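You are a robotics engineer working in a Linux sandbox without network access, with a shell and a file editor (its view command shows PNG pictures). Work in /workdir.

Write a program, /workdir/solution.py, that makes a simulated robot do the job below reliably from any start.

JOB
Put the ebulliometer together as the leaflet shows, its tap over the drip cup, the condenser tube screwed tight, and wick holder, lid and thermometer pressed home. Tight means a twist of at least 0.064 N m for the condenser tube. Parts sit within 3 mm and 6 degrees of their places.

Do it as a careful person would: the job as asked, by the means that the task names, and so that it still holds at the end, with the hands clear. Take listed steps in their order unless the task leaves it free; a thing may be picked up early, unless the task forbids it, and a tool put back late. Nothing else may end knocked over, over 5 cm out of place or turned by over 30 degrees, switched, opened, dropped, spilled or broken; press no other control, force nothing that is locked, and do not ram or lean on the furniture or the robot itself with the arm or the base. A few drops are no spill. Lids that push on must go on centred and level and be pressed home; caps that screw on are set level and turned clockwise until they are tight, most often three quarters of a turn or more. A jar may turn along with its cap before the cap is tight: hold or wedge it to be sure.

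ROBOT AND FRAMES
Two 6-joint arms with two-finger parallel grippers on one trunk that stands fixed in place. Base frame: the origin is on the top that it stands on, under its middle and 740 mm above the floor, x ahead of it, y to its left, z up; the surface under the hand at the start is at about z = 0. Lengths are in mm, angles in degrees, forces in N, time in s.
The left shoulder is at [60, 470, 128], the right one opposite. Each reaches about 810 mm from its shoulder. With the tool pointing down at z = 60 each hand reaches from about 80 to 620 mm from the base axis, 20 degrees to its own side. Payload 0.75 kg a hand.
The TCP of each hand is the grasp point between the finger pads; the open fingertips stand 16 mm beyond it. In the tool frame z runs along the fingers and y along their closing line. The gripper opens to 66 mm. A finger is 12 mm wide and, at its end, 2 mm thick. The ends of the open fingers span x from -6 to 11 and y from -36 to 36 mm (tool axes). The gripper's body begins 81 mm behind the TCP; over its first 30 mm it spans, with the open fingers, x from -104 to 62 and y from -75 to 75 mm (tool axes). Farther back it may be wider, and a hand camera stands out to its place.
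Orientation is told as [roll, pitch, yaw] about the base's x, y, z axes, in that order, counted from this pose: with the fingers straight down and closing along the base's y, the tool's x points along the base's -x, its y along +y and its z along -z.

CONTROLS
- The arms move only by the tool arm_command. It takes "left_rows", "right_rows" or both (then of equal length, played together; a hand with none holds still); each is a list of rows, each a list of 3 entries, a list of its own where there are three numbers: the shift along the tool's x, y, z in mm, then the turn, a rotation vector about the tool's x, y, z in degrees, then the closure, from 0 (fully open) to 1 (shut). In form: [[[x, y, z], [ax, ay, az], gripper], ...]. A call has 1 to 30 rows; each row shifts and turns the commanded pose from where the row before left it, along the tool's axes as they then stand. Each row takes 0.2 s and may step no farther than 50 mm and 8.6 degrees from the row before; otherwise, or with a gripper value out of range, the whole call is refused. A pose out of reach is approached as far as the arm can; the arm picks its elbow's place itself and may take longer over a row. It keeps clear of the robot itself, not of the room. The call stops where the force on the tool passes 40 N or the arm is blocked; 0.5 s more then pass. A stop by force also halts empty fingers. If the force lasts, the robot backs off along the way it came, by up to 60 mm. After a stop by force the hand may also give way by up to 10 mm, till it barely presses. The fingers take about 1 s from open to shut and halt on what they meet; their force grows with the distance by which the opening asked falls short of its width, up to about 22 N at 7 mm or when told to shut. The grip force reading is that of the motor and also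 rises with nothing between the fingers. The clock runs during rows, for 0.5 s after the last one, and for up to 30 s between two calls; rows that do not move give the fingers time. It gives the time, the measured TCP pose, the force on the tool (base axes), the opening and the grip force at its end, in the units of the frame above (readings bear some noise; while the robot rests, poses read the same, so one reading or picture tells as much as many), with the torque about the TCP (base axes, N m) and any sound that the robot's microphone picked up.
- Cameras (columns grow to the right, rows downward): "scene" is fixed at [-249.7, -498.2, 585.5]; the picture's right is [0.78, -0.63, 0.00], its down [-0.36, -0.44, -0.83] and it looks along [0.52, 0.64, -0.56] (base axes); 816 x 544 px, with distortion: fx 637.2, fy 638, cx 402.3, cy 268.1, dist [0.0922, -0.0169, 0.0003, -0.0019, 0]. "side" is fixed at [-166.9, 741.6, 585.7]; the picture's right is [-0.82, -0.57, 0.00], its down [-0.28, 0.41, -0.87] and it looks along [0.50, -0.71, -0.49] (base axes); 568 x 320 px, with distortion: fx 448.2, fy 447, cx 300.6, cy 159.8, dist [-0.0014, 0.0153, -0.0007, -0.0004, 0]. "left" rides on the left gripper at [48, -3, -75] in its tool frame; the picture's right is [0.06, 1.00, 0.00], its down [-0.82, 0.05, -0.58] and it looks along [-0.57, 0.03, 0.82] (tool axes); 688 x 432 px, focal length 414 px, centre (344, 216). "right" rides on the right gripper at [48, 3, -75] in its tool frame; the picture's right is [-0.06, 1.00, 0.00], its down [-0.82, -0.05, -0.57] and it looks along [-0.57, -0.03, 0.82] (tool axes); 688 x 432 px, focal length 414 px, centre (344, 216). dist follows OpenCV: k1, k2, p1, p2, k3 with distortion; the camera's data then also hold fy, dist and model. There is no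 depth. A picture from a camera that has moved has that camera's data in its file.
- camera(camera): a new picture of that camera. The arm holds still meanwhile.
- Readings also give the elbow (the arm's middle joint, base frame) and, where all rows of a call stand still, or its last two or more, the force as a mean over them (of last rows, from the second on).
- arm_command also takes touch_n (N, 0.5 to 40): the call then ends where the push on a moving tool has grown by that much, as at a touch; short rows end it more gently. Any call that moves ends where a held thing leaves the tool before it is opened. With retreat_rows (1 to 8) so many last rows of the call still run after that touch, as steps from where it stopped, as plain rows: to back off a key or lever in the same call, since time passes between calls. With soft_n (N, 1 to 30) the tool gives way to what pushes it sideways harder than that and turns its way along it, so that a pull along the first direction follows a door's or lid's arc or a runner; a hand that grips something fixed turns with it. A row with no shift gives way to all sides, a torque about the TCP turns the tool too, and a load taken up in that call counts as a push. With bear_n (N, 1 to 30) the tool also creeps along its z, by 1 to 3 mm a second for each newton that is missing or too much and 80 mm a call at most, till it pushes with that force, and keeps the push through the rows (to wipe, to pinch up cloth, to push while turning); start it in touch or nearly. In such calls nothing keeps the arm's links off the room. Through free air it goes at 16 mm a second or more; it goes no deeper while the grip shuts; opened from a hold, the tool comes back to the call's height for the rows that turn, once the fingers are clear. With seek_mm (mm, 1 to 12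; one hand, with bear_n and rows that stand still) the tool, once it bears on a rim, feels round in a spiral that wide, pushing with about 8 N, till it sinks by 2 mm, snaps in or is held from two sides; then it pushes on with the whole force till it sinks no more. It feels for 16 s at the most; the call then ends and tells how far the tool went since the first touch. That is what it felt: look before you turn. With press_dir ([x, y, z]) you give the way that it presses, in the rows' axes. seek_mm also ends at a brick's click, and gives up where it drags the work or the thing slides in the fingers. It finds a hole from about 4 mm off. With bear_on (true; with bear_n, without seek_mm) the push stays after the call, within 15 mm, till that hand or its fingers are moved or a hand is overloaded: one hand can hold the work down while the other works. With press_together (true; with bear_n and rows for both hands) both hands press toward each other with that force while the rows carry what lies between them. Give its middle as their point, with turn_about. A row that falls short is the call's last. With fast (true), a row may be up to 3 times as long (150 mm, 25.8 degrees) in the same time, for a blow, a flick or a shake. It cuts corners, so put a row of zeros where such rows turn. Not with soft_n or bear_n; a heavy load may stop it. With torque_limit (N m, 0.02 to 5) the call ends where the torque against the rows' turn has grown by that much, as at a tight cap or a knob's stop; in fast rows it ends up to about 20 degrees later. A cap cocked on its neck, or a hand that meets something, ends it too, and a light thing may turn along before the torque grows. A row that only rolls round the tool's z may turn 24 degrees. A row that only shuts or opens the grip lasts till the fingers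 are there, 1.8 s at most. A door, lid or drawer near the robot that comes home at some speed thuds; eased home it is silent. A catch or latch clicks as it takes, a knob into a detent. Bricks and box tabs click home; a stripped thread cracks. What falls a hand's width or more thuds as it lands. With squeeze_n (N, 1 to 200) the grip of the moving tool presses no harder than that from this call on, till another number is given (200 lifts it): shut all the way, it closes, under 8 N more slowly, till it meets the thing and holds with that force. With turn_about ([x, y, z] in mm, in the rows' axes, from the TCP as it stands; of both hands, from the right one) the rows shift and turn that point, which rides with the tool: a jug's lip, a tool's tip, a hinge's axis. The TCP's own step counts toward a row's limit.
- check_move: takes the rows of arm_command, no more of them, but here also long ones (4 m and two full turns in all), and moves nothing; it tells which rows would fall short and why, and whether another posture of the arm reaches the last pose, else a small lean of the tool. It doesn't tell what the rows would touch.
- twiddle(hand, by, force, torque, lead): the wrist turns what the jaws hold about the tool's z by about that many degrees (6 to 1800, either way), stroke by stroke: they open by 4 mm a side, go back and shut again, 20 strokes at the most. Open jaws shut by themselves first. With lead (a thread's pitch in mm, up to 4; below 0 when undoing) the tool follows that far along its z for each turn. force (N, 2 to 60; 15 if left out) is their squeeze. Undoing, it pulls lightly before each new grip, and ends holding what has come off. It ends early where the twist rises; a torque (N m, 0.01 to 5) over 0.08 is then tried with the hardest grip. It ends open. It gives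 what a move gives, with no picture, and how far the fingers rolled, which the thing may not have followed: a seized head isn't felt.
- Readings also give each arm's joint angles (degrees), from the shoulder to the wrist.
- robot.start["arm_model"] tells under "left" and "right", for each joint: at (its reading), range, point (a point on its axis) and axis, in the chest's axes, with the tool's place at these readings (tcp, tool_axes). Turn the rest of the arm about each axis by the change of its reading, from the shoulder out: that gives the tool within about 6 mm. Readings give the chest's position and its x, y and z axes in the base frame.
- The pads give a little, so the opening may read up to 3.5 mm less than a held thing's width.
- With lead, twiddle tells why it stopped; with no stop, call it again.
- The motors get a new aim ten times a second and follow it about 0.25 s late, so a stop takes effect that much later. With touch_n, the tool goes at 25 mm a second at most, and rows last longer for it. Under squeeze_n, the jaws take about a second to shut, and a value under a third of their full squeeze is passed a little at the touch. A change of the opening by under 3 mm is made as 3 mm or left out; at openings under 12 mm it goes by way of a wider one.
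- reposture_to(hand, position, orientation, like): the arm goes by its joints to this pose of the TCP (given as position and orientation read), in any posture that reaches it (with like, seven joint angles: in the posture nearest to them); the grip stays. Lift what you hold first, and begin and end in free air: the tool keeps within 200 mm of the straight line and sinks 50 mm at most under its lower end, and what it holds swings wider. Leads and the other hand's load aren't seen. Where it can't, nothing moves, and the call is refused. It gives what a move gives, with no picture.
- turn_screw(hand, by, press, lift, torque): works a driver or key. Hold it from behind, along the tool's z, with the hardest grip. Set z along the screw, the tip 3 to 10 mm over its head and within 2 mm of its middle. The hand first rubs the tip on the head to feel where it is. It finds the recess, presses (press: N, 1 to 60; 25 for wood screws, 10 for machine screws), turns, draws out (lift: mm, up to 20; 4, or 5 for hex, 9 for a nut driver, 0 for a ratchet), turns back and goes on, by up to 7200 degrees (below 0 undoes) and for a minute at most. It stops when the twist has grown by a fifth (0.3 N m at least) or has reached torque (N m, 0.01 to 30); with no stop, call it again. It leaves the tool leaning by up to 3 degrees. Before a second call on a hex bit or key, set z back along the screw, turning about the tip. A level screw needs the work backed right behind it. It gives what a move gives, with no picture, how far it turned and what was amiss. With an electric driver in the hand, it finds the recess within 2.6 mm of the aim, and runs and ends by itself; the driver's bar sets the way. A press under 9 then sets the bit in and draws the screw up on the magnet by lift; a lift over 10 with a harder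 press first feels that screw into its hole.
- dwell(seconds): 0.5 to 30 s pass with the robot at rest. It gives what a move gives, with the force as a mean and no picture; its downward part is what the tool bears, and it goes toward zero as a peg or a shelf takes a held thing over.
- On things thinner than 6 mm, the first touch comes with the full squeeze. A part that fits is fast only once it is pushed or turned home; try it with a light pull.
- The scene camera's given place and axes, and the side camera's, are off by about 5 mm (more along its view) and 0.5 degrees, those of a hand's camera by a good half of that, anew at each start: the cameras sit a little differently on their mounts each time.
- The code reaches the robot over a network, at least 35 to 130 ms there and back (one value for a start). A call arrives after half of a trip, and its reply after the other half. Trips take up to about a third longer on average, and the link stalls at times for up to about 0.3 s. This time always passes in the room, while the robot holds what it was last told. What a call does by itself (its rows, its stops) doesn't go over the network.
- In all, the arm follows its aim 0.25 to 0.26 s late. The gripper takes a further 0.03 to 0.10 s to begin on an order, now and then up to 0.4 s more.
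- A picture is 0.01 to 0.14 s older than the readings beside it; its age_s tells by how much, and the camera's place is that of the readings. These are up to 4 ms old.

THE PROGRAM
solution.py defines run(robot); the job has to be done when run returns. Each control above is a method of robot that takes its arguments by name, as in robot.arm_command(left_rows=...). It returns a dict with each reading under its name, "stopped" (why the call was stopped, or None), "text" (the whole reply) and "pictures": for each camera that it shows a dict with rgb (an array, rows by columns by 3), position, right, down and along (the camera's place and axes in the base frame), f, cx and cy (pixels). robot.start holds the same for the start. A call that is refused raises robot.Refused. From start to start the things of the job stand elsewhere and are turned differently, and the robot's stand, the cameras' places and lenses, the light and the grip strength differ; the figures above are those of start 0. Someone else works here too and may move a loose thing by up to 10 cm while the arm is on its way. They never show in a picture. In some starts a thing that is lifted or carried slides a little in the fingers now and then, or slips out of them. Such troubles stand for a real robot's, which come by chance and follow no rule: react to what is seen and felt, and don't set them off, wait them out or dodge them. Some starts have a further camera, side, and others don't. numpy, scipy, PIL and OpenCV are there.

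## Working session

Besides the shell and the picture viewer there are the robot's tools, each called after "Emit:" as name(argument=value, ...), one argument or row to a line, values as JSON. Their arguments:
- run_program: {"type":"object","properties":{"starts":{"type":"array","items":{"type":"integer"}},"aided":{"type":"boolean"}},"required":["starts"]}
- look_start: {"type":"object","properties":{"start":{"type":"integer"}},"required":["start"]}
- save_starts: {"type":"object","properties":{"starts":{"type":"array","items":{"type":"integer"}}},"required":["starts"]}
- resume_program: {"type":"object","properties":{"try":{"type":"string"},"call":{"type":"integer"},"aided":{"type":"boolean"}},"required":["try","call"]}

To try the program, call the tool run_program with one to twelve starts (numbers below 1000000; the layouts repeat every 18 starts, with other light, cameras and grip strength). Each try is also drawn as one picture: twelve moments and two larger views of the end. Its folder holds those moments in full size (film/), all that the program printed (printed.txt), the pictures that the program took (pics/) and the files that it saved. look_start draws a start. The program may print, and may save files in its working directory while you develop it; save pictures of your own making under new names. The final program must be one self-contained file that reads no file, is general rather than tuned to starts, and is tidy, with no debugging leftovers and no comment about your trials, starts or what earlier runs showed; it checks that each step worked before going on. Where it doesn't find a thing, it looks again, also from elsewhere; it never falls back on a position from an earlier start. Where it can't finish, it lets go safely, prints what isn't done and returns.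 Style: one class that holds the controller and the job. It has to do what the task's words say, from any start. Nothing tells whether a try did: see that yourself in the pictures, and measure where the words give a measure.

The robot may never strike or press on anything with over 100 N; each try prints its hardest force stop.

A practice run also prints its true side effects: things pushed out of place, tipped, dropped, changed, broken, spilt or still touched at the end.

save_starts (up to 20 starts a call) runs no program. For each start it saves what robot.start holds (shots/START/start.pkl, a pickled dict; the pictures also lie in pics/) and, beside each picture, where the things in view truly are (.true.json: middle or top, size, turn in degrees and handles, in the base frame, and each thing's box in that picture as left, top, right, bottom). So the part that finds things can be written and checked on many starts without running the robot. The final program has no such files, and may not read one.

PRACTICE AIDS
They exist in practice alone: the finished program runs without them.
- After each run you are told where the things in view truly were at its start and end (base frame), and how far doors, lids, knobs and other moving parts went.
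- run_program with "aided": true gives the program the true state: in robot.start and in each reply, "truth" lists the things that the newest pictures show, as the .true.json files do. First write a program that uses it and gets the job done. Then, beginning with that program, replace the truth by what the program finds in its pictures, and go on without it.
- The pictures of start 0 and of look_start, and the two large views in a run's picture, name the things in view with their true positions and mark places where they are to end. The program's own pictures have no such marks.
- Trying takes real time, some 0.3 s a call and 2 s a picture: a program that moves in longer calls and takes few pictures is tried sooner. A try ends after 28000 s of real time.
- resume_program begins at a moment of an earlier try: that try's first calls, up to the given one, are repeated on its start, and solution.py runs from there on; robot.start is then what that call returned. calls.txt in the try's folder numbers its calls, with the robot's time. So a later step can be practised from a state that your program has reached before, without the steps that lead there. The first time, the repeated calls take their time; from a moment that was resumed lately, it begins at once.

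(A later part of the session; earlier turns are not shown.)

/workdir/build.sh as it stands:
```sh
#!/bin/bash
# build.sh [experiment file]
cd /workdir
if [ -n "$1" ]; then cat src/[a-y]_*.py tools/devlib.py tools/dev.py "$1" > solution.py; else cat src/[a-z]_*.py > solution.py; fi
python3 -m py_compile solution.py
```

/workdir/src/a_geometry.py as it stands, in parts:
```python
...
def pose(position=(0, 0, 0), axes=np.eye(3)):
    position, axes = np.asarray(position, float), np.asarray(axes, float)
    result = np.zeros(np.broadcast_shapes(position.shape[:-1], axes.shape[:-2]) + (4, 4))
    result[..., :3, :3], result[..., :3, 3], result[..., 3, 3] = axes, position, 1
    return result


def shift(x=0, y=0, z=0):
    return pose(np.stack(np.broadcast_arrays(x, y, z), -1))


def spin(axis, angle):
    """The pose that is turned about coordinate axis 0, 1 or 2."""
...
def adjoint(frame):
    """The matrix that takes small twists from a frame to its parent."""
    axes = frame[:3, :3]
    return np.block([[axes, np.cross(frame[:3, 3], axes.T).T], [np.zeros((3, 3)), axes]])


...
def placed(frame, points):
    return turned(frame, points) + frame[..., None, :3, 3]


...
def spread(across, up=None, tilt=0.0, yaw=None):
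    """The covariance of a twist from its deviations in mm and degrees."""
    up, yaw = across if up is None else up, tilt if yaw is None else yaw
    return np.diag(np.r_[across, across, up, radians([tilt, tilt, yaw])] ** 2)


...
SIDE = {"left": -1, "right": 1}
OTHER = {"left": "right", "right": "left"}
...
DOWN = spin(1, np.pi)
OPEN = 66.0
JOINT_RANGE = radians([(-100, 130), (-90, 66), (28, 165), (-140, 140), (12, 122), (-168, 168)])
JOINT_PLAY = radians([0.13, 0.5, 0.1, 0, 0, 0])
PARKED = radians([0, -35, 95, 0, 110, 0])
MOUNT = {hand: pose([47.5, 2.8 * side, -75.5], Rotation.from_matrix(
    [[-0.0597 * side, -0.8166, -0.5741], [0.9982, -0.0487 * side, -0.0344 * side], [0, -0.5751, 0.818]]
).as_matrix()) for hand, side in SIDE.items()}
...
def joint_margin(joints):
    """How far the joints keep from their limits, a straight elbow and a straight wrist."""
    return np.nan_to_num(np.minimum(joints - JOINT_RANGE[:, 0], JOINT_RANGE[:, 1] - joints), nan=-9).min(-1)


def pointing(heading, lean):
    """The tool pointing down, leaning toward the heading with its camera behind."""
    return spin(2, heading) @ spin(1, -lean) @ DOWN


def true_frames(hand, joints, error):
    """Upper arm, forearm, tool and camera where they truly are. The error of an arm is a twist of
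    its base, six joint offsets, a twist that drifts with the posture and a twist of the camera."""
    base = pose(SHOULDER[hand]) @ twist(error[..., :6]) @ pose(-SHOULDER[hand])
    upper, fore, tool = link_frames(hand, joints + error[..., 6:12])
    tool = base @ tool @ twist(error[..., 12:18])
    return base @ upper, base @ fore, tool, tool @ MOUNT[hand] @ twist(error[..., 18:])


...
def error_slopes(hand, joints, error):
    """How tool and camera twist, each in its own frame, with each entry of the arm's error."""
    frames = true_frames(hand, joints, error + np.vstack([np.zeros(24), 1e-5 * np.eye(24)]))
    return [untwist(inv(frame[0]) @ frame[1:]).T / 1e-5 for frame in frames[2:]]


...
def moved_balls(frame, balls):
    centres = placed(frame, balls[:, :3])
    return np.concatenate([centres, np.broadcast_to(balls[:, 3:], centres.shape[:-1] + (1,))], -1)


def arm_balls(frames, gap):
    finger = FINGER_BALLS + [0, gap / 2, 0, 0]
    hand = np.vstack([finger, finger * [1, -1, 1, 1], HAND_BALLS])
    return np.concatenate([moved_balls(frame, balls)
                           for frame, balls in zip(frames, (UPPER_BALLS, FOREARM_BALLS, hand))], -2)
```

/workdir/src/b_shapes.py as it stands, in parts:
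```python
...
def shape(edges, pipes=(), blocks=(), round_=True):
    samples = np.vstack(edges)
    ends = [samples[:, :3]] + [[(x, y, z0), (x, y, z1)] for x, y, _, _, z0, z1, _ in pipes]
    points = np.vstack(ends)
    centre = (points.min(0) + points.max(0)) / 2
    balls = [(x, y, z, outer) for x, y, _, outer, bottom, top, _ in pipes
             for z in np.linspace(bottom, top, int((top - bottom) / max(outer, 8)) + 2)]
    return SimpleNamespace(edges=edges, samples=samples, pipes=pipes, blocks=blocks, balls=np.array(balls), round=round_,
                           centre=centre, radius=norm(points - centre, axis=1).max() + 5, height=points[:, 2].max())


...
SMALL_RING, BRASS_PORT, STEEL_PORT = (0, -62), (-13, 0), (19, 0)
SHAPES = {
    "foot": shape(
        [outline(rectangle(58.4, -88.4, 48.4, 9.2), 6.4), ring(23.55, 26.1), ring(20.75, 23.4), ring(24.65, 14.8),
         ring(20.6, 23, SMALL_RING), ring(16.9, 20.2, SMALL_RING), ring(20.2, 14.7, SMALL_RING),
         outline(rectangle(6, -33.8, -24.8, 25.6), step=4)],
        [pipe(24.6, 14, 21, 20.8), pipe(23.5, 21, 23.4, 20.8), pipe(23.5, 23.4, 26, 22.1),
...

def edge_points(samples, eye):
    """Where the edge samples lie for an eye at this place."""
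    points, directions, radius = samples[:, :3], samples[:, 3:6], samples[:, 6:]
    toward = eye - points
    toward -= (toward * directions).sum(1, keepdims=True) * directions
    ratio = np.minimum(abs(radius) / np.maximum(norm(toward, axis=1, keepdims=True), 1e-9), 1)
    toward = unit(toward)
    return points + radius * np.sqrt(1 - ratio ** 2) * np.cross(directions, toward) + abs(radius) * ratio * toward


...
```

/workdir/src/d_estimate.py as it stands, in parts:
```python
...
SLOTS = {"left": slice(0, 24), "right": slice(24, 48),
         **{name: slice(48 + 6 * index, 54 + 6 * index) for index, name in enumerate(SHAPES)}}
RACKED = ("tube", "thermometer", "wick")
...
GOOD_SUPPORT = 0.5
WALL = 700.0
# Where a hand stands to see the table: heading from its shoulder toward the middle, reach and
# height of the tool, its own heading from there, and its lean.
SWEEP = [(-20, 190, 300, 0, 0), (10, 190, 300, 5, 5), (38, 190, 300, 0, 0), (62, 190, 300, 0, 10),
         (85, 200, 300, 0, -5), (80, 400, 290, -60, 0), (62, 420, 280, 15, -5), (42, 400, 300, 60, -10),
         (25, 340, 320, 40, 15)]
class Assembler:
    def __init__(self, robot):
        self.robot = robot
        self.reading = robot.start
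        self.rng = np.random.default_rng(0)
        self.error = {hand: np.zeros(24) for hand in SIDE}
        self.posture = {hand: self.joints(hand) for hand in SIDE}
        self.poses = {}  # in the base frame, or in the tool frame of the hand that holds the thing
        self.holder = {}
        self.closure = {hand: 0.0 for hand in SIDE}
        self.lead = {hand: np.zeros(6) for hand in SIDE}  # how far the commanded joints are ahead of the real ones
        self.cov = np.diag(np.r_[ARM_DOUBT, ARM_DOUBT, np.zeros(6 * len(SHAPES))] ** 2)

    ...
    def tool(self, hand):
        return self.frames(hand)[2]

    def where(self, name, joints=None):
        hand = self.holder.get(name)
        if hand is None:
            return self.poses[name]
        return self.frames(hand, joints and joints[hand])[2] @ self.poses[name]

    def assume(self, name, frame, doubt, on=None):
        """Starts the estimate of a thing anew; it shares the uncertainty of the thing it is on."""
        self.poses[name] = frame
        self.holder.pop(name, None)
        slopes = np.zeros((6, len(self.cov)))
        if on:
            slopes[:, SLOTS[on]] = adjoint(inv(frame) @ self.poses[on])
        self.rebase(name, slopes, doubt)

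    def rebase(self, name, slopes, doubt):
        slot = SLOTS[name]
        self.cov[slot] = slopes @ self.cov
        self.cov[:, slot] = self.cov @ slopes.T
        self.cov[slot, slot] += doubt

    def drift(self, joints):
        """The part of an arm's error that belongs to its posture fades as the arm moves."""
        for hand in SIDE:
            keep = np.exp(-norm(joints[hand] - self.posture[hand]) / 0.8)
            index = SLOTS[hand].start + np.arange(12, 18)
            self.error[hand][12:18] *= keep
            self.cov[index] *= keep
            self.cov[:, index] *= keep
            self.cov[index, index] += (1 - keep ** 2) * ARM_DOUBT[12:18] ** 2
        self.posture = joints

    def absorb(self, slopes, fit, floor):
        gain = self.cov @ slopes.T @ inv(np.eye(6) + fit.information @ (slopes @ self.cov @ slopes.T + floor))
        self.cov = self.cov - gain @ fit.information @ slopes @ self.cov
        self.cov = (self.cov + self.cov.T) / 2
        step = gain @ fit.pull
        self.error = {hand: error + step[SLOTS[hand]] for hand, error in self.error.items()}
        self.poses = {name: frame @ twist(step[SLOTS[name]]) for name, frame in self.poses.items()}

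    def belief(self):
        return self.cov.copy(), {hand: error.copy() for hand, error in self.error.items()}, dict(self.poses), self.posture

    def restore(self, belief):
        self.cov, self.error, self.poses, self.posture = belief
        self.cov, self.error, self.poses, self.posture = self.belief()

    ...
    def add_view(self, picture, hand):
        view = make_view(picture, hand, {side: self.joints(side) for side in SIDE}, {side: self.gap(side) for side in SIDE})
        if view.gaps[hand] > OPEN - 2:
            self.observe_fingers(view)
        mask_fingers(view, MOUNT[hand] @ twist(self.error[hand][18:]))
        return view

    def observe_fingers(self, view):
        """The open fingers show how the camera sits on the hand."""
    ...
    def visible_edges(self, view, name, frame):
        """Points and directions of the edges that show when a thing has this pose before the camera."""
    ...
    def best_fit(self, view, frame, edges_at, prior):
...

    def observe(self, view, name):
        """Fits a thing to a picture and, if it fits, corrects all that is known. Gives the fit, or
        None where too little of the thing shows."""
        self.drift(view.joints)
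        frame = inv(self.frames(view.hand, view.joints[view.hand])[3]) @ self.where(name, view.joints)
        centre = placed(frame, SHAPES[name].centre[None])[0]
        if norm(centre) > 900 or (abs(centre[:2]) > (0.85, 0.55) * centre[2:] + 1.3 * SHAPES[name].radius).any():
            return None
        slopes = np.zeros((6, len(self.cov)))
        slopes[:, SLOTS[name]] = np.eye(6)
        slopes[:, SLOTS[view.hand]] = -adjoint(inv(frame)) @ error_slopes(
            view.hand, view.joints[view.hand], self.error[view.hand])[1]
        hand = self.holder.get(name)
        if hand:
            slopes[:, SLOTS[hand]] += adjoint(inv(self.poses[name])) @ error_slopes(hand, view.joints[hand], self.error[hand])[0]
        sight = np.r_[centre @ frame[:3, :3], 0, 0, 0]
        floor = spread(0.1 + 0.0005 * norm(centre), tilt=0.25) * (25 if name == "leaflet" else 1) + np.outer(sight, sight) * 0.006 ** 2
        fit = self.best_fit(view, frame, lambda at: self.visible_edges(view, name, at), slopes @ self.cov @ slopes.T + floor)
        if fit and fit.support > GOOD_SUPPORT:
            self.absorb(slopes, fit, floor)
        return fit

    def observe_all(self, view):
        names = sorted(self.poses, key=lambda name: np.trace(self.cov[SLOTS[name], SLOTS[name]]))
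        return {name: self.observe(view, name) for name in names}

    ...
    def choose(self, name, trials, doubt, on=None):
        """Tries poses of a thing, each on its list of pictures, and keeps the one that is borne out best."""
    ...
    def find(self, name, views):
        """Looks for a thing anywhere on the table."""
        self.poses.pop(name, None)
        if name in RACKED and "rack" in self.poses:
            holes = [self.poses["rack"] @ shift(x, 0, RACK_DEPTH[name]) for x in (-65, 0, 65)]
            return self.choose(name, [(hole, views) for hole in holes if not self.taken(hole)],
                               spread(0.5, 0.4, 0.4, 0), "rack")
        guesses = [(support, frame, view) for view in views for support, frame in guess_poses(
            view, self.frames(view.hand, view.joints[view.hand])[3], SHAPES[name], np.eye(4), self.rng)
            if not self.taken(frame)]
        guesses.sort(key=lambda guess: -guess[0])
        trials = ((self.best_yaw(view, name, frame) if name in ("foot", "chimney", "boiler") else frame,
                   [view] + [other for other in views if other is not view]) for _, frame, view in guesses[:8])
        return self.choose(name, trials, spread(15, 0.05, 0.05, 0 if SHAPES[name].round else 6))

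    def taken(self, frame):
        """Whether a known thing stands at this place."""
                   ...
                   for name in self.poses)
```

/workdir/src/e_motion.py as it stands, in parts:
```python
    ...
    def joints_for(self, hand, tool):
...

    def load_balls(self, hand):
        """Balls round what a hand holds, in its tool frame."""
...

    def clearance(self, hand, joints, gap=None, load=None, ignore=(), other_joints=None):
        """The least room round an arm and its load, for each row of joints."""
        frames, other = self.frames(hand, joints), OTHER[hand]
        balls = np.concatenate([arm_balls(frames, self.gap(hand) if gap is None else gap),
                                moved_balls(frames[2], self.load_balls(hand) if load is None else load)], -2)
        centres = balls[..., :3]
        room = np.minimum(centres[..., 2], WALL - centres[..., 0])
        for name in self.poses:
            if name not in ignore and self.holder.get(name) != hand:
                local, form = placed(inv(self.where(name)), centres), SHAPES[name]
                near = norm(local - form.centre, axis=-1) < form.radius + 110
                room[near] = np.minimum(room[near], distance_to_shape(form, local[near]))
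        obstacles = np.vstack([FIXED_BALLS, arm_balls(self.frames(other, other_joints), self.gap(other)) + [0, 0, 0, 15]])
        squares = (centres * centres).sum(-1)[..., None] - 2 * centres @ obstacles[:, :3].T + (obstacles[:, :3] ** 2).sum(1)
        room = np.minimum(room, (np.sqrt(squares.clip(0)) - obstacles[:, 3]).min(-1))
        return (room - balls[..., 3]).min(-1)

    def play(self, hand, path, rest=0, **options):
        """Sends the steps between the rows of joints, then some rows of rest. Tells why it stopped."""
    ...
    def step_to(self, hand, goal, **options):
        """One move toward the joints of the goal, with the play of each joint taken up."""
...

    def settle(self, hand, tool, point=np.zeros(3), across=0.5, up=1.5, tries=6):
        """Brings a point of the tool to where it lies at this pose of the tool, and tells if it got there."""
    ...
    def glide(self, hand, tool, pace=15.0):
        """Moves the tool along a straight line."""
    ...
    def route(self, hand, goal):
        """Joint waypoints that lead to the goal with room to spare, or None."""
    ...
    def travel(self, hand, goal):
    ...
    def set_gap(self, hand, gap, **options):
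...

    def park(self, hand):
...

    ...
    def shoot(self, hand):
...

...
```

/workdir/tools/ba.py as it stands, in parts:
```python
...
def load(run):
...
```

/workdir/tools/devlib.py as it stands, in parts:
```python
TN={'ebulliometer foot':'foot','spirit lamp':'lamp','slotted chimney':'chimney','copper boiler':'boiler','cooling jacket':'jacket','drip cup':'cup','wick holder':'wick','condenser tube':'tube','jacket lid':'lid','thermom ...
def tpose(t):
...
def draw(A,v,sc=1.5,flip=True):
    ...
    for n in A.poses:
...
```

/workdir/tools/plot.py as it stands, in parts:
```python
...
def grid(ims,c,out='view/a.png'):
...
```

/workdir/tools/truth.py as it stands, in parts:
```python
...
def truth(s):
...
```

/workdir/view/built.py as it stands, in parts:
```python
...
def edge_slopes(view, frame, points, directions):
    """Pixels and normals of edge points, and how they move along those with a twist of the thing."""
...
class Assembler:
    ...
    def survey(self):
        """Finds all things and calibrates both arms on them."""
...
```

View /workdir/view/a.png

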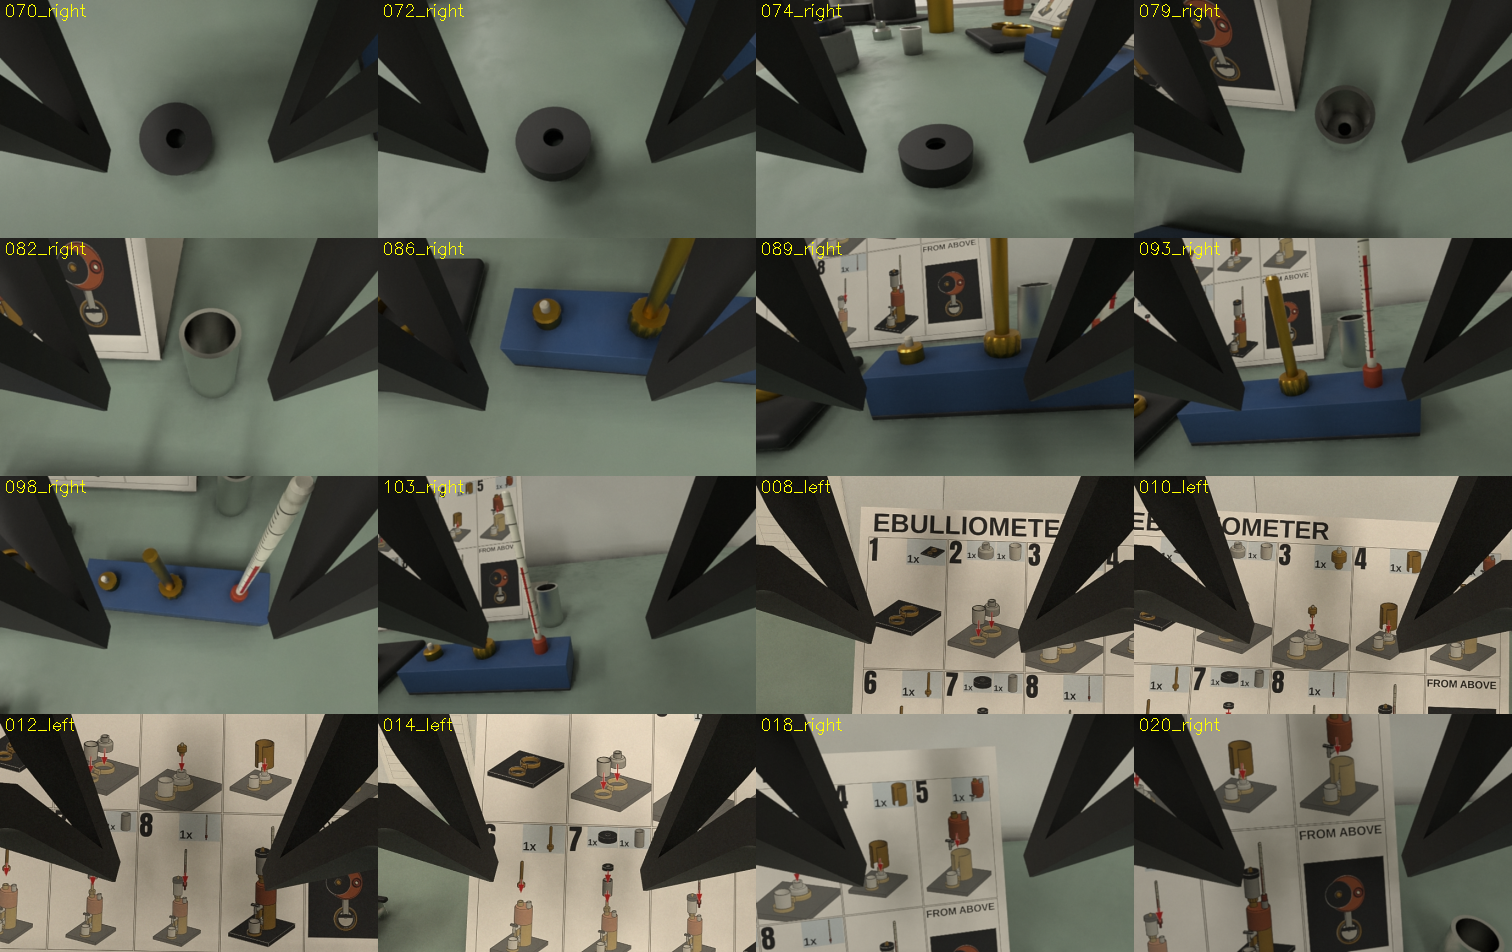

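```bash
cd /workdir; python3 - <<'EOF'
import re
p='src/d_estimate.py';s=open(p).read()
old=s[s.index('    def observe(self, view, name):'):s.index('    def observe_all(self, view):')]
new='''    def sighting(self, view, name):
        """The pose of a thing before the camera, its slopes and the error that any one picture leaves."""
        frame = inv(self.frames(view.hand, view.joints[view.hand])[3]) @ self.where(name, view.joints)
        centre = placed(frame, SHAPES[name].centre[None])[0]
        if norm(centre) > 900 or (abs(centre[:2]) > (0.85, 0.55) * centre[2:] + 1.3 * SHAPES[name].radius).any():
            return None
        slopes = self.slopes(name, view.joints)
        slopes[:, SLOTS[view.hand]] -= adjoint(inv(frame)) @ error_slopes(
            view.hand, view.joints[view.hand], self.error[view.hand])[1]
        sight = np.r_[centre @ frame[:3, :3], 0, 0, 0]
        floor = spread(0.1 + 0.0005 * norm(centre), tilt=0.25) * (25 if name == "leaflet" else 1)
        return frame, slopes, floor + np.outer(sight, sight) * 0.006 ** 2

    def observe(self, view, name):
        """Fits a thing to a picture and, if it fits, corrects all that is known. Gives the fit, or
        None where too little of the thing shows."""
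        self.drift(view.joints)
        sighting = self.sighting(view, name)
        if sighting is None:
            return None
        frame, slopes, floor = sighting
        fit = self.best_fit(view, frame, lambda at: self.visible_edges(view, name, at), slopes @ self.cov @ slopes.T + floor)
        if fit and fit.support > GOOD_SUPPORT:
            self.absorb(slopes, fit, floor)
        return fit

    def foresee(self, view, name):
        """Narrows the uncertainty as a picture that is yet to be taken would."""
        sighting = self.sighting(view, name)
        if sighting:
            frame, slopes, floor = sighting
            points, directions = self.visible_edges(view, name, frame)
            if len(points) > 25:
                rates = edge_slopes(view, frame, points, directions)[2]
                self.absorb(slopes, SimpleNamespace(information=rates.T @ rates / (1 + len(points) / 150), pull=np.zeros(6)), floor)

'''
s=s.replace(old,new)
s=s.replace('''    def assume(self, name, frame, doubt, on=None):''','''    def slopes(self, name, joints=None):
        """How a thing twists, in its own frame, with each entry of the filter's state."""
        slopes = np.zeros((6, len(self.cov)))
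        slopes[:, SLOTS[name]] = np.eye(6)
        hand = self.holder.get(name)
        if hand:
            slopes[:, SLOTS[hand]] = adjoint(inv(self.poses[name])) @ error_slopes(
                hand, joints[hand] if joints else self.joints(hand), self.error[hand])[0]
        return slopes

    def assume(self, name, frame, doubt, on=None):''')
s=s.replace('''    def drift(self, joints):''','''    def hand_over(self, name, hand):
        """From now on a thing rides with this hand or, with None, stays where it is."""
        self.drift({side: self.joints(side) for side in SIDE})
        frame, slopes = self.where(name), self.slopes(name)
        self.holder.pop(name, None)
        if hand:
            self.holder[name] = hand
            frame = inv(self.tool(hand)) @ frame
            slopes[:, SLOTS[hand]] -= adjoint(inv(frame)) @ error_slopes(hand, self.joints(hand), self.error[hand])[0]
        self.poses[name] = frame
        self.rebase(name, slopes, 0)

    def unsettle(self, names, doubt, centre=np.eye(4)):
        """Allows for a common move of these things about a frame that is given in the first one's."""
        slopes = np.zeros((len(self.cov), 6))
        for name in names:
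            slopes[SLOTS[name]] = adjoint(inv(self.where(name)) @ self.where(names[0]) @ centre)
        self.cov = self.cov + slopes @ doubt @ slopes.T

    def drift(self, joints):''')
s=s.replace('''            return self.choose(name, [(hole, views) for hole in holes if not self.taken(hole)],
                               spread(0.5, 0.4, 0.4, 0), "rack")''','''            filled = [self.where(other) for other in RACKED if other in self.poses]
            return self.choose(name, [(hole, views) for hole in holes if all(norm(hole - other) > 30 for other in filled)],
                               spread(0.5, 0.4, 0.4, 0), "rack")''')
s=s.replace('''        self.holder = {}
''','''        self.holder = {}
        self.built = ["foot"]
        self.open_view = {}
''')
s=s.replace('''            self.observe_fingers(view)
''','''            self.observe_fingers(view)
            self.open_view[hand] = view
''')
open(p,'w').write(s)

p='src/e_motion.py';s=open(p).read()
s=s.replace('''    def clearance(self, hand, joints, gap=None, load=None, ignore=(), other_joints=None):
        """The least room round an arm and its load, for each row of joints."""
        frames, other = self.frames(hand, joints), OTHER[hand]
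        balls = np.concatenate([arm_balls(frames, self.gap(hand) if gap is None else gap),
                                moved_balls(frames[2], self.load_balls(hand) if load is None else load)], -2)
        centres = balls[..., :3]
''','''    def clearance(self, hand, joints):
        """The least room round an arm and its load, for each row of joints."""
        frames = self.frames(hand, joints)
        balls = np.concatenate([arm_balls(frames, self.gap(hand)), moved_balls(frames[2], self.load_balls(hand))], -2)
        return self.room(hand, balls).min(-1)

    def room(self, hand, balls, ignore=(), other_joints=None):
        """How far each ball of an arm keeps from the table, the things and the rest of the robot."""
        centres, other = balls[..., :3], OTHER[hand]
''')
s=s.replace("        return (room - balls[..., 3]).min(-1)\n","        return room - balls[..., 3]\n")
open(p,'w').write(s)

p='src/b_shapes.py';s=open(p).read()
s=s.replace('''    balls = [(x, y, z, outer) for x, y, _, outer, bottom, top, _ in pipes
             for z in np.linspace(bottom, top, int((top - bottom) / max(outer, 8)) + 2)]
''','''    balls = [(x, y, z, 1.1 * outer) for x, y, _, outer, bottom, top, _ in pipes
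             for z in np.linspace(bottom, top, 2 * int((top - bottom) / max(outer, 8)) + 3)[1::2]]
    balls += [(*(planes[:3, 3] - planes[3:6, 3]) / 2, norm(planes[:3, 3] + planes[3:6, 3]) / 2) for planes in blocks]
''')
s=s.replace('''def edge_points(samples, eye):''','''def step(base, seat, entry, arrival, tips, width, squeeze=200, press=0):
    """How a part goes on its base. Its fit begins at the height of entry above the seat, and it is
    brought to arrival first. The fingertips take it at the height of tips, where it has this width."""
    return SimpleNamespace(base=base, seat=shift(*seat), entry=entry, arrival=shift(*arrival), tips=tips, width=width,
                           squeeze=squeeze, press=press)


STEPS = {
    "lamp": step("foot", (0, 0, 14.7), 11.4, (0, 0, 40), 23.5, 18.6),
    "cup": step("foot", (*SMALL_RING, 14.7), 8.3, (0, 0, 45), 18, 32, squeeze=12),
    "wick": step("lamp", (0, 0, 22.7), 11.1, (0, 0, 40), 12.5, 18.3, press=20),
    "chimney": step("foot", (0, 0, 14.7), 11.4, (0, 0, 85), 48, 57),
    "boiler": step("chimney", (0, 0, 57.5), 17, (0, 0, 50), 46, 58.2),
    "tube": step("boiler", (*BRASS_PORT, 74.2), 12.6, (0, 0, 40), 65, 9.6),
    "jacket": step("tube", (0, 0, 26.4), 76.1, (0, 0, 105), 36, 35.7),
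    "lid": step("jacket", (0, 0, 53), 23, (0, 0, 55), 2.5, 42.8, press=20),
    "thermometer": step("boiler", (*STEEL_PORT, 74.4), 18.4, (30, 0, 35), 112, 7.4, press=20),
}


def edge_points(samples, eye):''')
open(p,'w').write(s)

p='src/a_geometry.py';s=open(p).read()
s=s.replace('''def true_frames(hand, joints, error):''','''def grips(tips, leans, headings):
    """Tool poses that hold an upright axis between the pads, with the fingertips at this height."""
    return (shift(z=tips + 7.8 * np.cos(leans) + 5.2 * np.sin(leans)) @ pointing(headings, leans) @ inv(PAD))


def true_frames(hand, joints, error):''')
s=s.replace('''OPEN = 66.0
''','''OPEN = 66.0
PAD = shift(3, 0, 8)
JOINT_STIFFNESS = 1000 * np.array([43, 265, 227, 10.4, 37.1, 10.4])
''')
open(p,'w').write(s)
EOF
cat > src/f_skills.py <<'EOF'

    # ------------------------------------------------------------ watching a part

    def seat(self, name):
        return self.where(STEPS[name].base) @ STEPS[name].seat

    def misfit(self, name):
        """The twist of a part from its seat; a round part has no turn."""
        offset = inv(self.seat(name)) @ self.where(name)
        yaw = 0 if SHAPES[name].round else np.arctan2(offset[1, 0], offset[0, 0])
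        return np.r_[offset[:3, 3], -offset[1, 2], offset[0, 2], yaw]

    def misfit_slopes(self, name):
        base = STEPS[name].base
        return self.slopes(name) - adjoint(inv(self.where(name)) @ self.where(base)) @ self.slopes(base)

    def doubt(self, slopes):
        """The uncertainty of a twist as one length."""
        return np.sqrt(np.diag(slopes @ self.cov @ slopes.T) @ [1, 1, 0.5, 15 ** 2, 15 ** 2, 15 ** 2])

    def lookouts(self, hand, point):
        """The joints at which a hand has room to face a point with its camera."""
        heading, dip, distance = (grid.ravel() for grid in np.meshgrid(
            radians(np.arange(0, 360, 15)), radians([14, 27, 42]), [170, 220, 290, 380]))
        tools = pointing(heading, radians(55) - dip)
        cameras = tools @ MOUNT[hand]
        tools[:, :3, 3] = point - cameras[:, :3, 3] - distance[:, None] * cameras[:, :3, 2]
        joints = self.joints_for(hand, tools)
        joints = joints[joint_margin(joints) > radians(4)]
        return joints[self.clearance(hand, joints) > 28]

    def look_at(self, hand, name, used):
        """Takes the picture that tells most about a part and its seat, from a place not yet used."""
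        point = placed(self.seat(name), np.array([[0, 0, max(self.misfit(name)[2], 0) + 12]]))[0]
        options = [joints for joints in self.lookouts(hand, point) if all(norm(joints - other) > 0.35 for other in used)]
        before, slopes, doubts = self.belief(), self.misfit_slopes(name), []
        for joints in options:
            view = SimpleNamespace(**vars(self.open_view[hand]))
            view.joints = {hand: joints, OTHER[hand]: self.joints(OTHER[hand])}
            view.gaps = {side: self.gap(side) for side in SIDE}
            self.drift(view.joints)
            self.foresee(view, STEPS[name].base)
            self.foresee(view, name)
            doubts.append(self.doubt(slopes) * (1 + 0.03 * norm(joints - self.joints(hand))))
            self.restore(before)
        for index in np.argsort(doubts)[:4]:
            if self.route(hand, options[index]):
                used.append(options[index])
                self.travel(hand, options[index])
                return self.observe_all(self.shoot(hand))
        return {}

    def inspect(self, hand, name, least, enough=0.6):
        """Looks at a part from the side till its offset from its seat is known; tells if it is."""
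        used = []
        for count in range(1, 6):
            self.look_at(hand, name, used)
            if count >= least and self.doubt(self.misfit_slopes(name)) < enough:
                return True
        return self.doubt(self.misfit_slopes(name)) < 2 * enough

    # ------------------------------------------------------------ planning a grip

    def effort(self, hand, tools, gap, ignore=()):
        """A price for tool poses that grows near obstacles and the joints' limits."""
        joints = self.joints_for(hand, tools)
        margin = np.degrees(joint_margin(joints))
        prices = np.full(margin.shape, np.inf)
        reached = margin > 1.5
        if reached.any():
            balls = arm_balls(self.frames(hand, joints[reached]), gap)
            room = self.room(hand, balls, ignore, PARKED)
            crowding = (np.exp(-room.clip(0) / (1 + 0.3 * balls[..., 3])) * balls[..., 3] / 4).sum(-1)
            prices[reached] = np.where(room.min(-1) > -1, crowding + 6 * np.exp(-margin[reached] / 9), np.inf)
        return prices

    def access(self, hand, tools, gap, ignore=()):
        """The price of reaching each tool pose, and the shift of the tool by which it best backs off."""
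        prices = np.array([sum(self.effort(hand, tools @ pose(share * way), gap, ignore) for share in (0.5, 1)) / 2
                           for way in WAYS_BACK])
        return self.effort(hand, tools, gap, ignore) + prices.min(0), WAYS_BACK[prices.argmin(0)]

    def plan(self, name, start, goal, arrival):
        """The hand and grip that take a part best from one pose to another."""
        gap, best = min(OPEN, STEPS[name].width + 22), SimpleNamespace(price=np.inf)
        holds = grips(STEPS[name].tips, LEANS[:, None], HEADINGS)
        for hand in SIDE:
            taking, ways = self.access(hand, start @ holds, gap)
            taking += self.effort(hand, shift(z=LIFT) @ start @ holds, gap, [name]) + 0.8 * LEANS[:, None] ** 2
            leaving = self.access(hand, goal @ holds, gap, [name])[0] + self.effort(hand, goal @ arrival @ holds, gap, [name])
            if name == "chimney":
                taking[:, abs(np.cos(HEADINGS)) < 0.6] = np.inf
            for turn in range(len(HEADINGS) if SHAPES[name].round else 1):
                prices = taking + np.roll(leaving, -turn, 1)
                index = np.unravel_index(prices.argmin(), prices.shape)
                if prices[index] < best.price:
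                    best = SimpleNamespace(price=prices[index], hand=hand, grip=holds[index], way=ways[index], gap=gap,
                                           turn=spin(2, HEADINGS[turn]))
        return best

    # ------------------------------------------------------------ taking and leaving

    def reach(self, name, plan):
        """Brings the open fingers round a thing, looking at it on the way."""
        hand = plan.hand
        self.park(OTHER[hand])
        self.travel(hand, self.joints_for(hand, self.where(name) @ plan.grip @ pose(plan.way)))
        self.unsettle([name], spread(1.5, 0.2))
        fit = self.observe_all(self.shoot(hand))[name]
        if not fit or fit.support < GOOD_SUPPORT:
            raise RuntimeError(f"the {name} is not where it was")
        self.closure[hand] = 1 - plan.gap / OPEN
        for share in (0.6, 0.35, 0.15):
            self.step_to(hand, self.joints_for(hand, self.where(name) @ plan.grip @ pose(share * plan.way)), pace=15, rest=0)
        self.settle(hand, self.where(name) @ plan.grip, PAD[:3, 3], 0.9, 1.2, 4)
        self.observe_all(self.shoot(hand))
        self.settle(hand, self.where(name) @ plan.grip, PAD[:3, 3], 1.2, 1.2, 3)

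    def holds(self, name):
        return abs(self.gap(self.holder[name]) - STEPS[name].width + 1.5) < 4

    def take(self, name, plan):
        hand = plan.hand
        self.reach(name, plan)
        self.hand_over(name, hand)
        self.set_gap(hand, 0, squeeze_n=STEPS[name].squeeze)
        self.play(hand, self.joints(hand)[None], rest=3)
        self.poses[name] = shift(y=-(self.poses[name] @ plan.grip @ PAD)[1, 3]) @ self.poses[name]
        self.loosen(name, 0.5)
        if not self.holds(name):
            raise RuntimeError(f"the fingers missed the {name}")
        self.glide(hand, shift(z=LIFT) @ self.tool(hand), pace=8)
        if not self.holds(name):
            raise RuntimeError(f"the {name} slipped out")

    def loosen(self, name, slide):
        """Allows for a slide of a held thing along the pads."""
        doubt = np.diag(np.r_[1, 0.4, 1, radians([0.6, 1.5, 0.6])] * slide) ** 2
        self.unsettle([name], doubt, inv(self.poses[name]) @ PAD)

    def release(self, name):
        hand = self.holder[name]
        self.hand_over(name, None)
        gap = min(OPEN, STEPS[name].width + 22)
        self.set_gap(hand, gap)
        self.play(hand, self.joints(hand)[None], rest=2)
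        self.back_off(hand)

    def back_off(self, hand):
        way = self.access(hand, self.tool(hand)[None], self.gap(hand))[1][0]
        self.glide(hand, self.tool(hand) @ pose(way), pace=10)
        self.set_gap(hand, OPEN)

    # ------------------------------------------------------------ fitting

    def tool_for(self, name, frame):
        """The tool pose at which a held thing has this pose."""
        return frame @ inv(self.poses[name])

    def feed(self, name, turn, lag=6.0):
        """Lowers a held part along the axis of its seat, in small steps, till it rests on something.
        Gives the strain that is left in the joints."""
        hand, entry = self.holder[name], STEPS[name].entry
        strain, behind = np.zeros(6), 0.0
        while behind < lag:
            height, before = self.misfit(name)[2], self.joints(hand)
            stride = 3.0 if height > entry - 5 or height < 12 else 7.0
            aim = self.seat(name) @ shift(z=height - stride) @ turn
            if height < entry - 4:
                aim[:3, 3] = self.where(name)[:3, 3] - stride * self.seat(name)[:3, 2]
            goal = self.joints_for(hand, self.tool_for(name, aim))
            self.step_to(hand, goal, pace=15, rest=0)
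            strain += goal - self.joints(hand)
            behind += stride - height + self.misfit(name)[2]
            self.note("feed", name, behind)
            if height < -8:
                break
        return strain

    def strain_for(self, name, force):
        """The strain in the joints that pushes a held part along the axis of its seat."""
        hand = self.holder[name]
        points = (self.frames(hand, self.joints(hand) + np.vstack([np.zeros(6), 1e-5 * np.eye(6)]))[2] @ self.poses[name])[:, :3, 3]
        return -force * (points[1:] - points[0]) @ self.seat(name)[:3, 2] / 1e-5 / JOINT_STIFFNESS

    def bear(self, name, strain, forces):
        """Pushes a held part down with each force in turn. Gives the strain that is left."""
        hand = self.holder[name]
        for force in forces:
            before, wanted = self.joints(hand), self.strain_for(name, force)
            self.play(hand, before + np.linspace(0, 1, 3)[:, None] * (wanted - strain), rest=1)
            strain = wanted - (self.joints(hand) - before)
            self.note("bear", name, force)
        self.lead[hand] = np.zeros(6)
        return strain

    def insert(self, name, turn):
        hand, entry = self.holder[name], STEPS[name].entry
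        other = OTHER[hand]
        self.travel(hand, self.joints_for(hand, self.tool_for(name, self.seat(name) @ STEPS[name].arrival @ turn)))
        self.loosen(name, 2.5)
        self.observe_all(self.shoot(hand))
        self.inspect(other, name, 1, 1.5)
        self.note("arrived", name)
        self.glide(hand, self.tool_for(name, self.seat(name) @ shift(z=entry + 11) @ turn), pace=10)
        self.loosen(name, 0.4)
        self.observe_all(self.shoot(other))
        self.inspect(other, name, 1)
        self.note("hover", name)
        strain = self.feed(name, turn)
        self.loosen(name, 1)
        self.observe_all(self.shoot(other))
        self.note("fed", name)
        if STEPS[name].press:
            strain = self.bear(name, strain, np.linspace(0, STEPS[name].press, 6)[1:])
            self.loosen(name, 1)
            self.observe_all(self.shoot(other))
            self.note("pressed", name)
            strain = self.bear(name, strain, [STEPS[name].press / 2])
        self.bear(name, strain, [1.0])
        self.release(name)
        self.unsettle([name], spread(1, 1.5, 1.5, 0 if SHAPES[name].round else 2))
        self.unsettle(self.built + [name], spread(1, 0, 0, 0.5))
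        self.observe_all(self.shoot(other))
        self.inspect(other, name, 1)
        self.note("released", name)
        self.built.append(name)

    def fit_part(self, name):
        plan = self.plan(name, self.where(name), self.seat(name), STEPS[name].arrival)
        self.note("plan", name, plan)
        self.take(name, plan)
        self.insert(name, plan.turn)

    def note(self, *words):
        pass
EOF
python3 - <<'EOF'
p='/workdir/src/d_estimate.py';s=open(p).read()
s=s.replace('''WALL = 700.0
''','''WALL = 700.0
LIFT = 45.0
LEANS, HEADINGS = radians(np.arange(0, 80, 15)), radians(np.arange(0, 360, 15))
WAYS_BACK = np.array([(0, 0, -55), (48, 0, -22)], float)
''')
open(p,'w').write(s)
EOF
cat > tools/t3.py <<'EOF'
exec(open('tools/core.py').read())
import json
def world(k):
    st=pickle.load(open(f'shots/{k}/start.pkl','rb'));A=Assembler(SimpleNamespace(start=st))
    for f in glob.glob(f'shots/{k}/pics/*.true.json'):
        for t in json.load(open(f))['things']:
            if t['name'] in TN: A.poses[TN[t['name']]]=tpose(t)
    return A
if __name__=='__main__':
  for k in map(int,sys.argv[1:] or range(18)):
    A=world(k);out=[];t0=time.time()
    for n in STEPS:
        if n not in A.poses: out.append(n+' ??');A.poses[n]=A.seat(n);continue
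        p=A.plan(n,A.where(n),A.seat(n),STEPS[n].arrival)
        out.append('%s %s'%(n[:4],'NONE' if p.price==np.inf else '%s%d/%.0f'%(p.hand[0],round(np.degrees(np.arccos(-p.grip[2,2]))),p.price)));A.poses[n]=A.seat(n)
    print(k,' '.join(out),'%.0fs'%(time.time()-t0))
EOF
OMP_NUM_THREADS=1 python3 tools/t3.py
```

```text
0 lamp l15/1 cup l0/1 wick l30/3 chim l15/6 boil l30/6 tube r45/2 jack r45/2 lid r45/3 ther r60/2 2s
1 lamp l15/1 cup l15/2 wick r30/2 chim l15/5 boil l30/6 tube r45/1 jack r45/2 lid r30/3 ther r45/2 2s
2 lamp l15/3 cup l30/2 wick r30/2 chim l15/5 boil l15/6 tube r45/2 jack r30/2 lid r30/2 ther r45/2 2s
3 lamp l45/4 cup r30/9 wick r30/2 chim NONE boil r45/11 tube r30/2 jack r30/2 lid r15/2 ther r45/2 2s
4 lamp l15/1 cup l15/1 wick l30/3 chim l0/5 boil l30/6 tube l45/3 jack l30/2 lid NONE ther l60/6 2s
5 lamp l15/1 cup l0/2 wick l30/3 chim l15/5 boil l30/6 tube l45/2 jack l30/2 lid l45/7 ther r60/2 2s
6 lamp l15/1 cup l15/2 wick r30/2 chim l15/5 boil l30/7 tube r45/2 jack r45/2 lid r45/2 ther r45/2 2s
7 lamp l30/2 cup l45/4 wick r30/2 chim r0/6 boil r30/6 tube r45/1 jack r30/2 lid r15/2 ther r45/2 2s
8 lamp l15/1 cup l15/2 wick r30/2 chim l15/6 boil l30/6 tube r45/2 jack r30/2 lid r30/2 ther r45/2 2s
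9 lamp r15/1 cup l30/3 wick l30/3 chim l30/5 boil l15/6 tube r45/2 jack r30/2 lid l30/2 ther r45/2 2s
10 lamp r15/1 cup l15/1 wick r30/3 chim l30/6 boil l30/6 tube r45/2 jack r30/2 lid l30/3 ther r60/2 2s
11 lamp l15/1 cup l15/1 wick r30/4 chim l15/5 boil l45/6 tube r60/2 jack l30/2 lid l30/3 ther r60/2 2s
12 lamp r15/1 cup l30/2 wick r30/2 chim r45/14 boil l30/6 tube r45/2 jack l60/2 lid r30/2 ther r45/2 2s
13 lamp r15/1 cup l30/2 wick r30/2 chim l30/6 boil l45/7 tube r45/2 jack r30/3 lid r30/2 ther r45/2 2s
14 lamp r15/1 cup l30/2 wick r30/2 chim l30/7 boil l45/6 tube r45/2 jack r30/2 lid r30/2 ther r45/2 2s
15 lamp r15/1 cup r45/5 wick r30/2 chim l60/12 boil r30/8 tube r45/1 jack r30/3 lid r30/2 ther r45/2 2s
16 lamp l15/1 cup l15/1 wick r30/2 chim l15/7 boil l15/6 tube r45/2 jack r30/2 lid r30/2 ther r45/2 2s
17 lamp l30/1 cup l15/1 wick r30/3 chim l30/6 boil l30/7 tube r60/2 jack l30/2 lid l30/3 ther r60/2 2s
```

```bash
cd /workdir; cat > tools/dev.py <<'EOF'


# ======== development harness
import pickle as _pk, time as _time, traceback as _tb, sys as _sys, os as _os
np.set_printoptions(precision=1,suppress=True,linewidth=200)
class Logged:
    def __init__(s,robot): s.r=robot;s.start=robot.start;s.Refused=robot.Refused;s.log=[('start',{},robot.start)];s.truth={};s.note(robot.start);s.base=0;s.notes=[]
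    def note(s,r):
        for t in r.get('truth') or []:
            if t['name'] in TN: s.truth[TN[t['name']]]=t
    def __getattr__(s,k):
        def call(**a):
            r=getattr(s.r,k)(**a);s.note(r);c=dict(r)
            if c.get('pictures'): c['pictures']={h:{**p,'rgb':cv2.imencode('.png',p['rgb'])[1]} for h,p in c['pictures'].items()}
            s.log.append((k,a,c))
            if r.get('stopped') or 'sound' in r['text'].lower() or 'click' in r['text'].lower(): s.notes.append('#%d %s %s'%(s.n(),r.get('stopped'),[l for l in r['text'].split('\n') if 'sound' in l.lower() or 'click' in l.lower()]))
            return r
        return call
    def n(s): return s.base+len(s.log)-1
    def save(s): _pk.dump(s.log,open('log.pkl','wb'));open('notes.txt','w').write('\n'.join(s.notes)+'\n')
def state_of(A):
    return _pk.dumps({k:v for k,v in vars(A).items() if k not in('robot','reading') and not callable(v)})
def checkpoint(A,label):
    R=A.robot;open('state_%d.pkl'%R.n(),'wb').write(state_of(A));R.notes.append('#%d CHECKPOINT %s'%(R.n(),label))
def resume(A,path):
    vars(A).update(_pk.load(open('/workdir/runs/'+path,'rb')));A.robot.base=int(path.split('_')[-1][:-4])
def true_misfit(R,n):
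    b=STEPS[n].base
    if n not in R.truth or b not in R.truth: return ''
    o=inv(tpose(R.truth[b])@STEPS[n].seat)@tpose(R.truth[n]);d=(tpose(R.truth[n])-tpose(R.truth[b])@STEPS[n].seat)[:3,3]
    return 'T%s tilt %s yaw %.0f'%(d,R.truth[n]['tilt'],0 if SHAPES[n].round else np.degrees(np.arctan2(o[1,0],o[0,0])))
def note(A,what,n,x=None):
    R=A.robot;h=A.holder.get(n);s='#%d %.0fs %s %s '%(R.n(),_time.time()-R.t0,what,n)
    if what=='plan': s+='%s lean %.0f price %.1f way %s'%(x.hand,np.degrees(np.arccos(-x.grip[2,2])),x.price,x.way) if x.price<np.inf else 'NONE'
    elif n in STEPS and n in A.poses and STEPS[n].base in A.poses:
        m=A.misfit(n);s+='w%s a%s sd %.2f '%(A.seat(n)[:3,:3]@m[:3],np.degrees(m[3:]),A.doubt(A.misfit_slopes(n)))
        if what in('feed','bear'): s+='x %.1f '%x
        else: s+=true_misfit(R,n)+(' '+str(x) if x is not None else '')
        if h: s+=' F%s gap %.1f'%(np.array(A.reading.get(h+'_mean force') or A.reading[h+'_contact_force']),A.gap(h))
    else: s+=str(x)
    R.notes.append(s)
Assembler.note=note
_obs=Assembler.observe_all
def observe_all(A,v):
    f=_obs(A,v);R=A.robot
    if isinstance(R,Logged):
        R.notes.append('#%d   view %s '%(R.n(),v.hand[0])+' '.join('%s %.2f/%d'%(n[:4],x.support,x.count) for n,x in f.items() if x))
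        if getattr(A,'drawing',0):
            _os.makedirs('ov',exist_ok=True);cv2.imwrite('ov/%03d.jpg'%R.n(),draw(A,v,1.5))
            R.records.append((len(R.log)-1,v.hand,v.joints,v.gaps,{h:e.copy() for h,e in A.error.items()},dict(A.poses),dict(A.holder),{n:x.support for n,x in f.items() if x}))
    return f
Assembler.observe_all=observe_all
def run(robot):
    R=Logged(robot);A=Assembler(R);R.t0=_time.time();R.records=[]
    try: experiment(A,R)
    except Exception: _tb.print_exc(file=_sys.stdout)
    finally:
        R.save();_pk.dump(R.records,open('records.pkl','wb'))
EOF
cat > exp/e4.py <<'EOF'
def experiment(A,R):
    A.survey();R.notes.clear();A.drawing=1
    print('missing',[n for n in SHAPES if n not in A.poses])
    for n in ['lamp','cup','wick']:
        checkpoint(A,n);A.fit_part(n)
    checkpoint(A,'end')
EOF
./build.sh exp/e4.py
```

```text
(no output)
```

Emit:
run_program(
  starts=[1],
  aided=true,
)

```text
start 1: the program ran to its end; ended at 293 s after 208 calls; force stops 0; side effects: none; picture: runs/011_start1/film.png
truly, at the start (base frame, mm): ebulliometer foot middle [266.0, -19.0, 13.0], turned -29.0 degrees; spirit lamp middle [238.0, 314.0, 17.0], turned -177.0 degrees; slotted chimney middle [199.0, 225.0, 38.0], turned 56.0 degrees; copper boiler middle [352.0, 179.0, 47.0], turned -91.0 degrees; cooling jacket middle [101.0, -90.0, 31.0], turned -5.0 degrees; drip cup middle [443.0, 99.0, 19.0], turned -134.0 degrees; wick holder middle [377.0, -225.0, 38.0], turned -85.0 degrees; condenser tube middle [383.0, -289.0, 74.0], turned -85.0 degrees; jacket lid middle [426.0, -133.0, 7.0], turned -74.0 degrees; thermometer middle [389.0, -354.0, 105.0], turned -85.0 degrees; thermometer holder middle [383.0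, -289.0, 17.0], turned -85.0 degrees; ebulliometer leaflet middle [598.0, 13.0, 133.0], turned -94.0 degrees
truly, at the end (base frame, mm): ebulliometer foot middle [266.0, -19.0, 13.0], turned -29.0 degrees; spirit lamp middle [275.0, -3.0, 32.0], turned -88.0 degrees; slotted chimney middle [199.0, 225.0, 38.0], turned 56.0 degrees; copper boiler middle [352.0, 179.0, 47.0], turned -91.0 degrees; cooling jacket middle [101.0, -90.0, 31.0], turned -5.0 degrees; drip cup middle [247.0, -57.0, 34.0], turned -161.0 degrees; wick holder middle [275.0, -3.0, 53.0], turned -33.0 degrees; condenser tube middle [383.0, -289.0, 74.0], turned -85.0 degrees; jacket lid middle [426.0, -133.0, 7.0], turned -74.0 degrees; thermometer middle [389.0, -354.0, 105.0], turned -85.0 degrees; thermometer holder middle [383.0, -289.0, 17.0], turned -85.0 degrees; ebulliometer leaflet middle [598.0, 13.0, 133.0], turned -94.0 degrees
missing []
```

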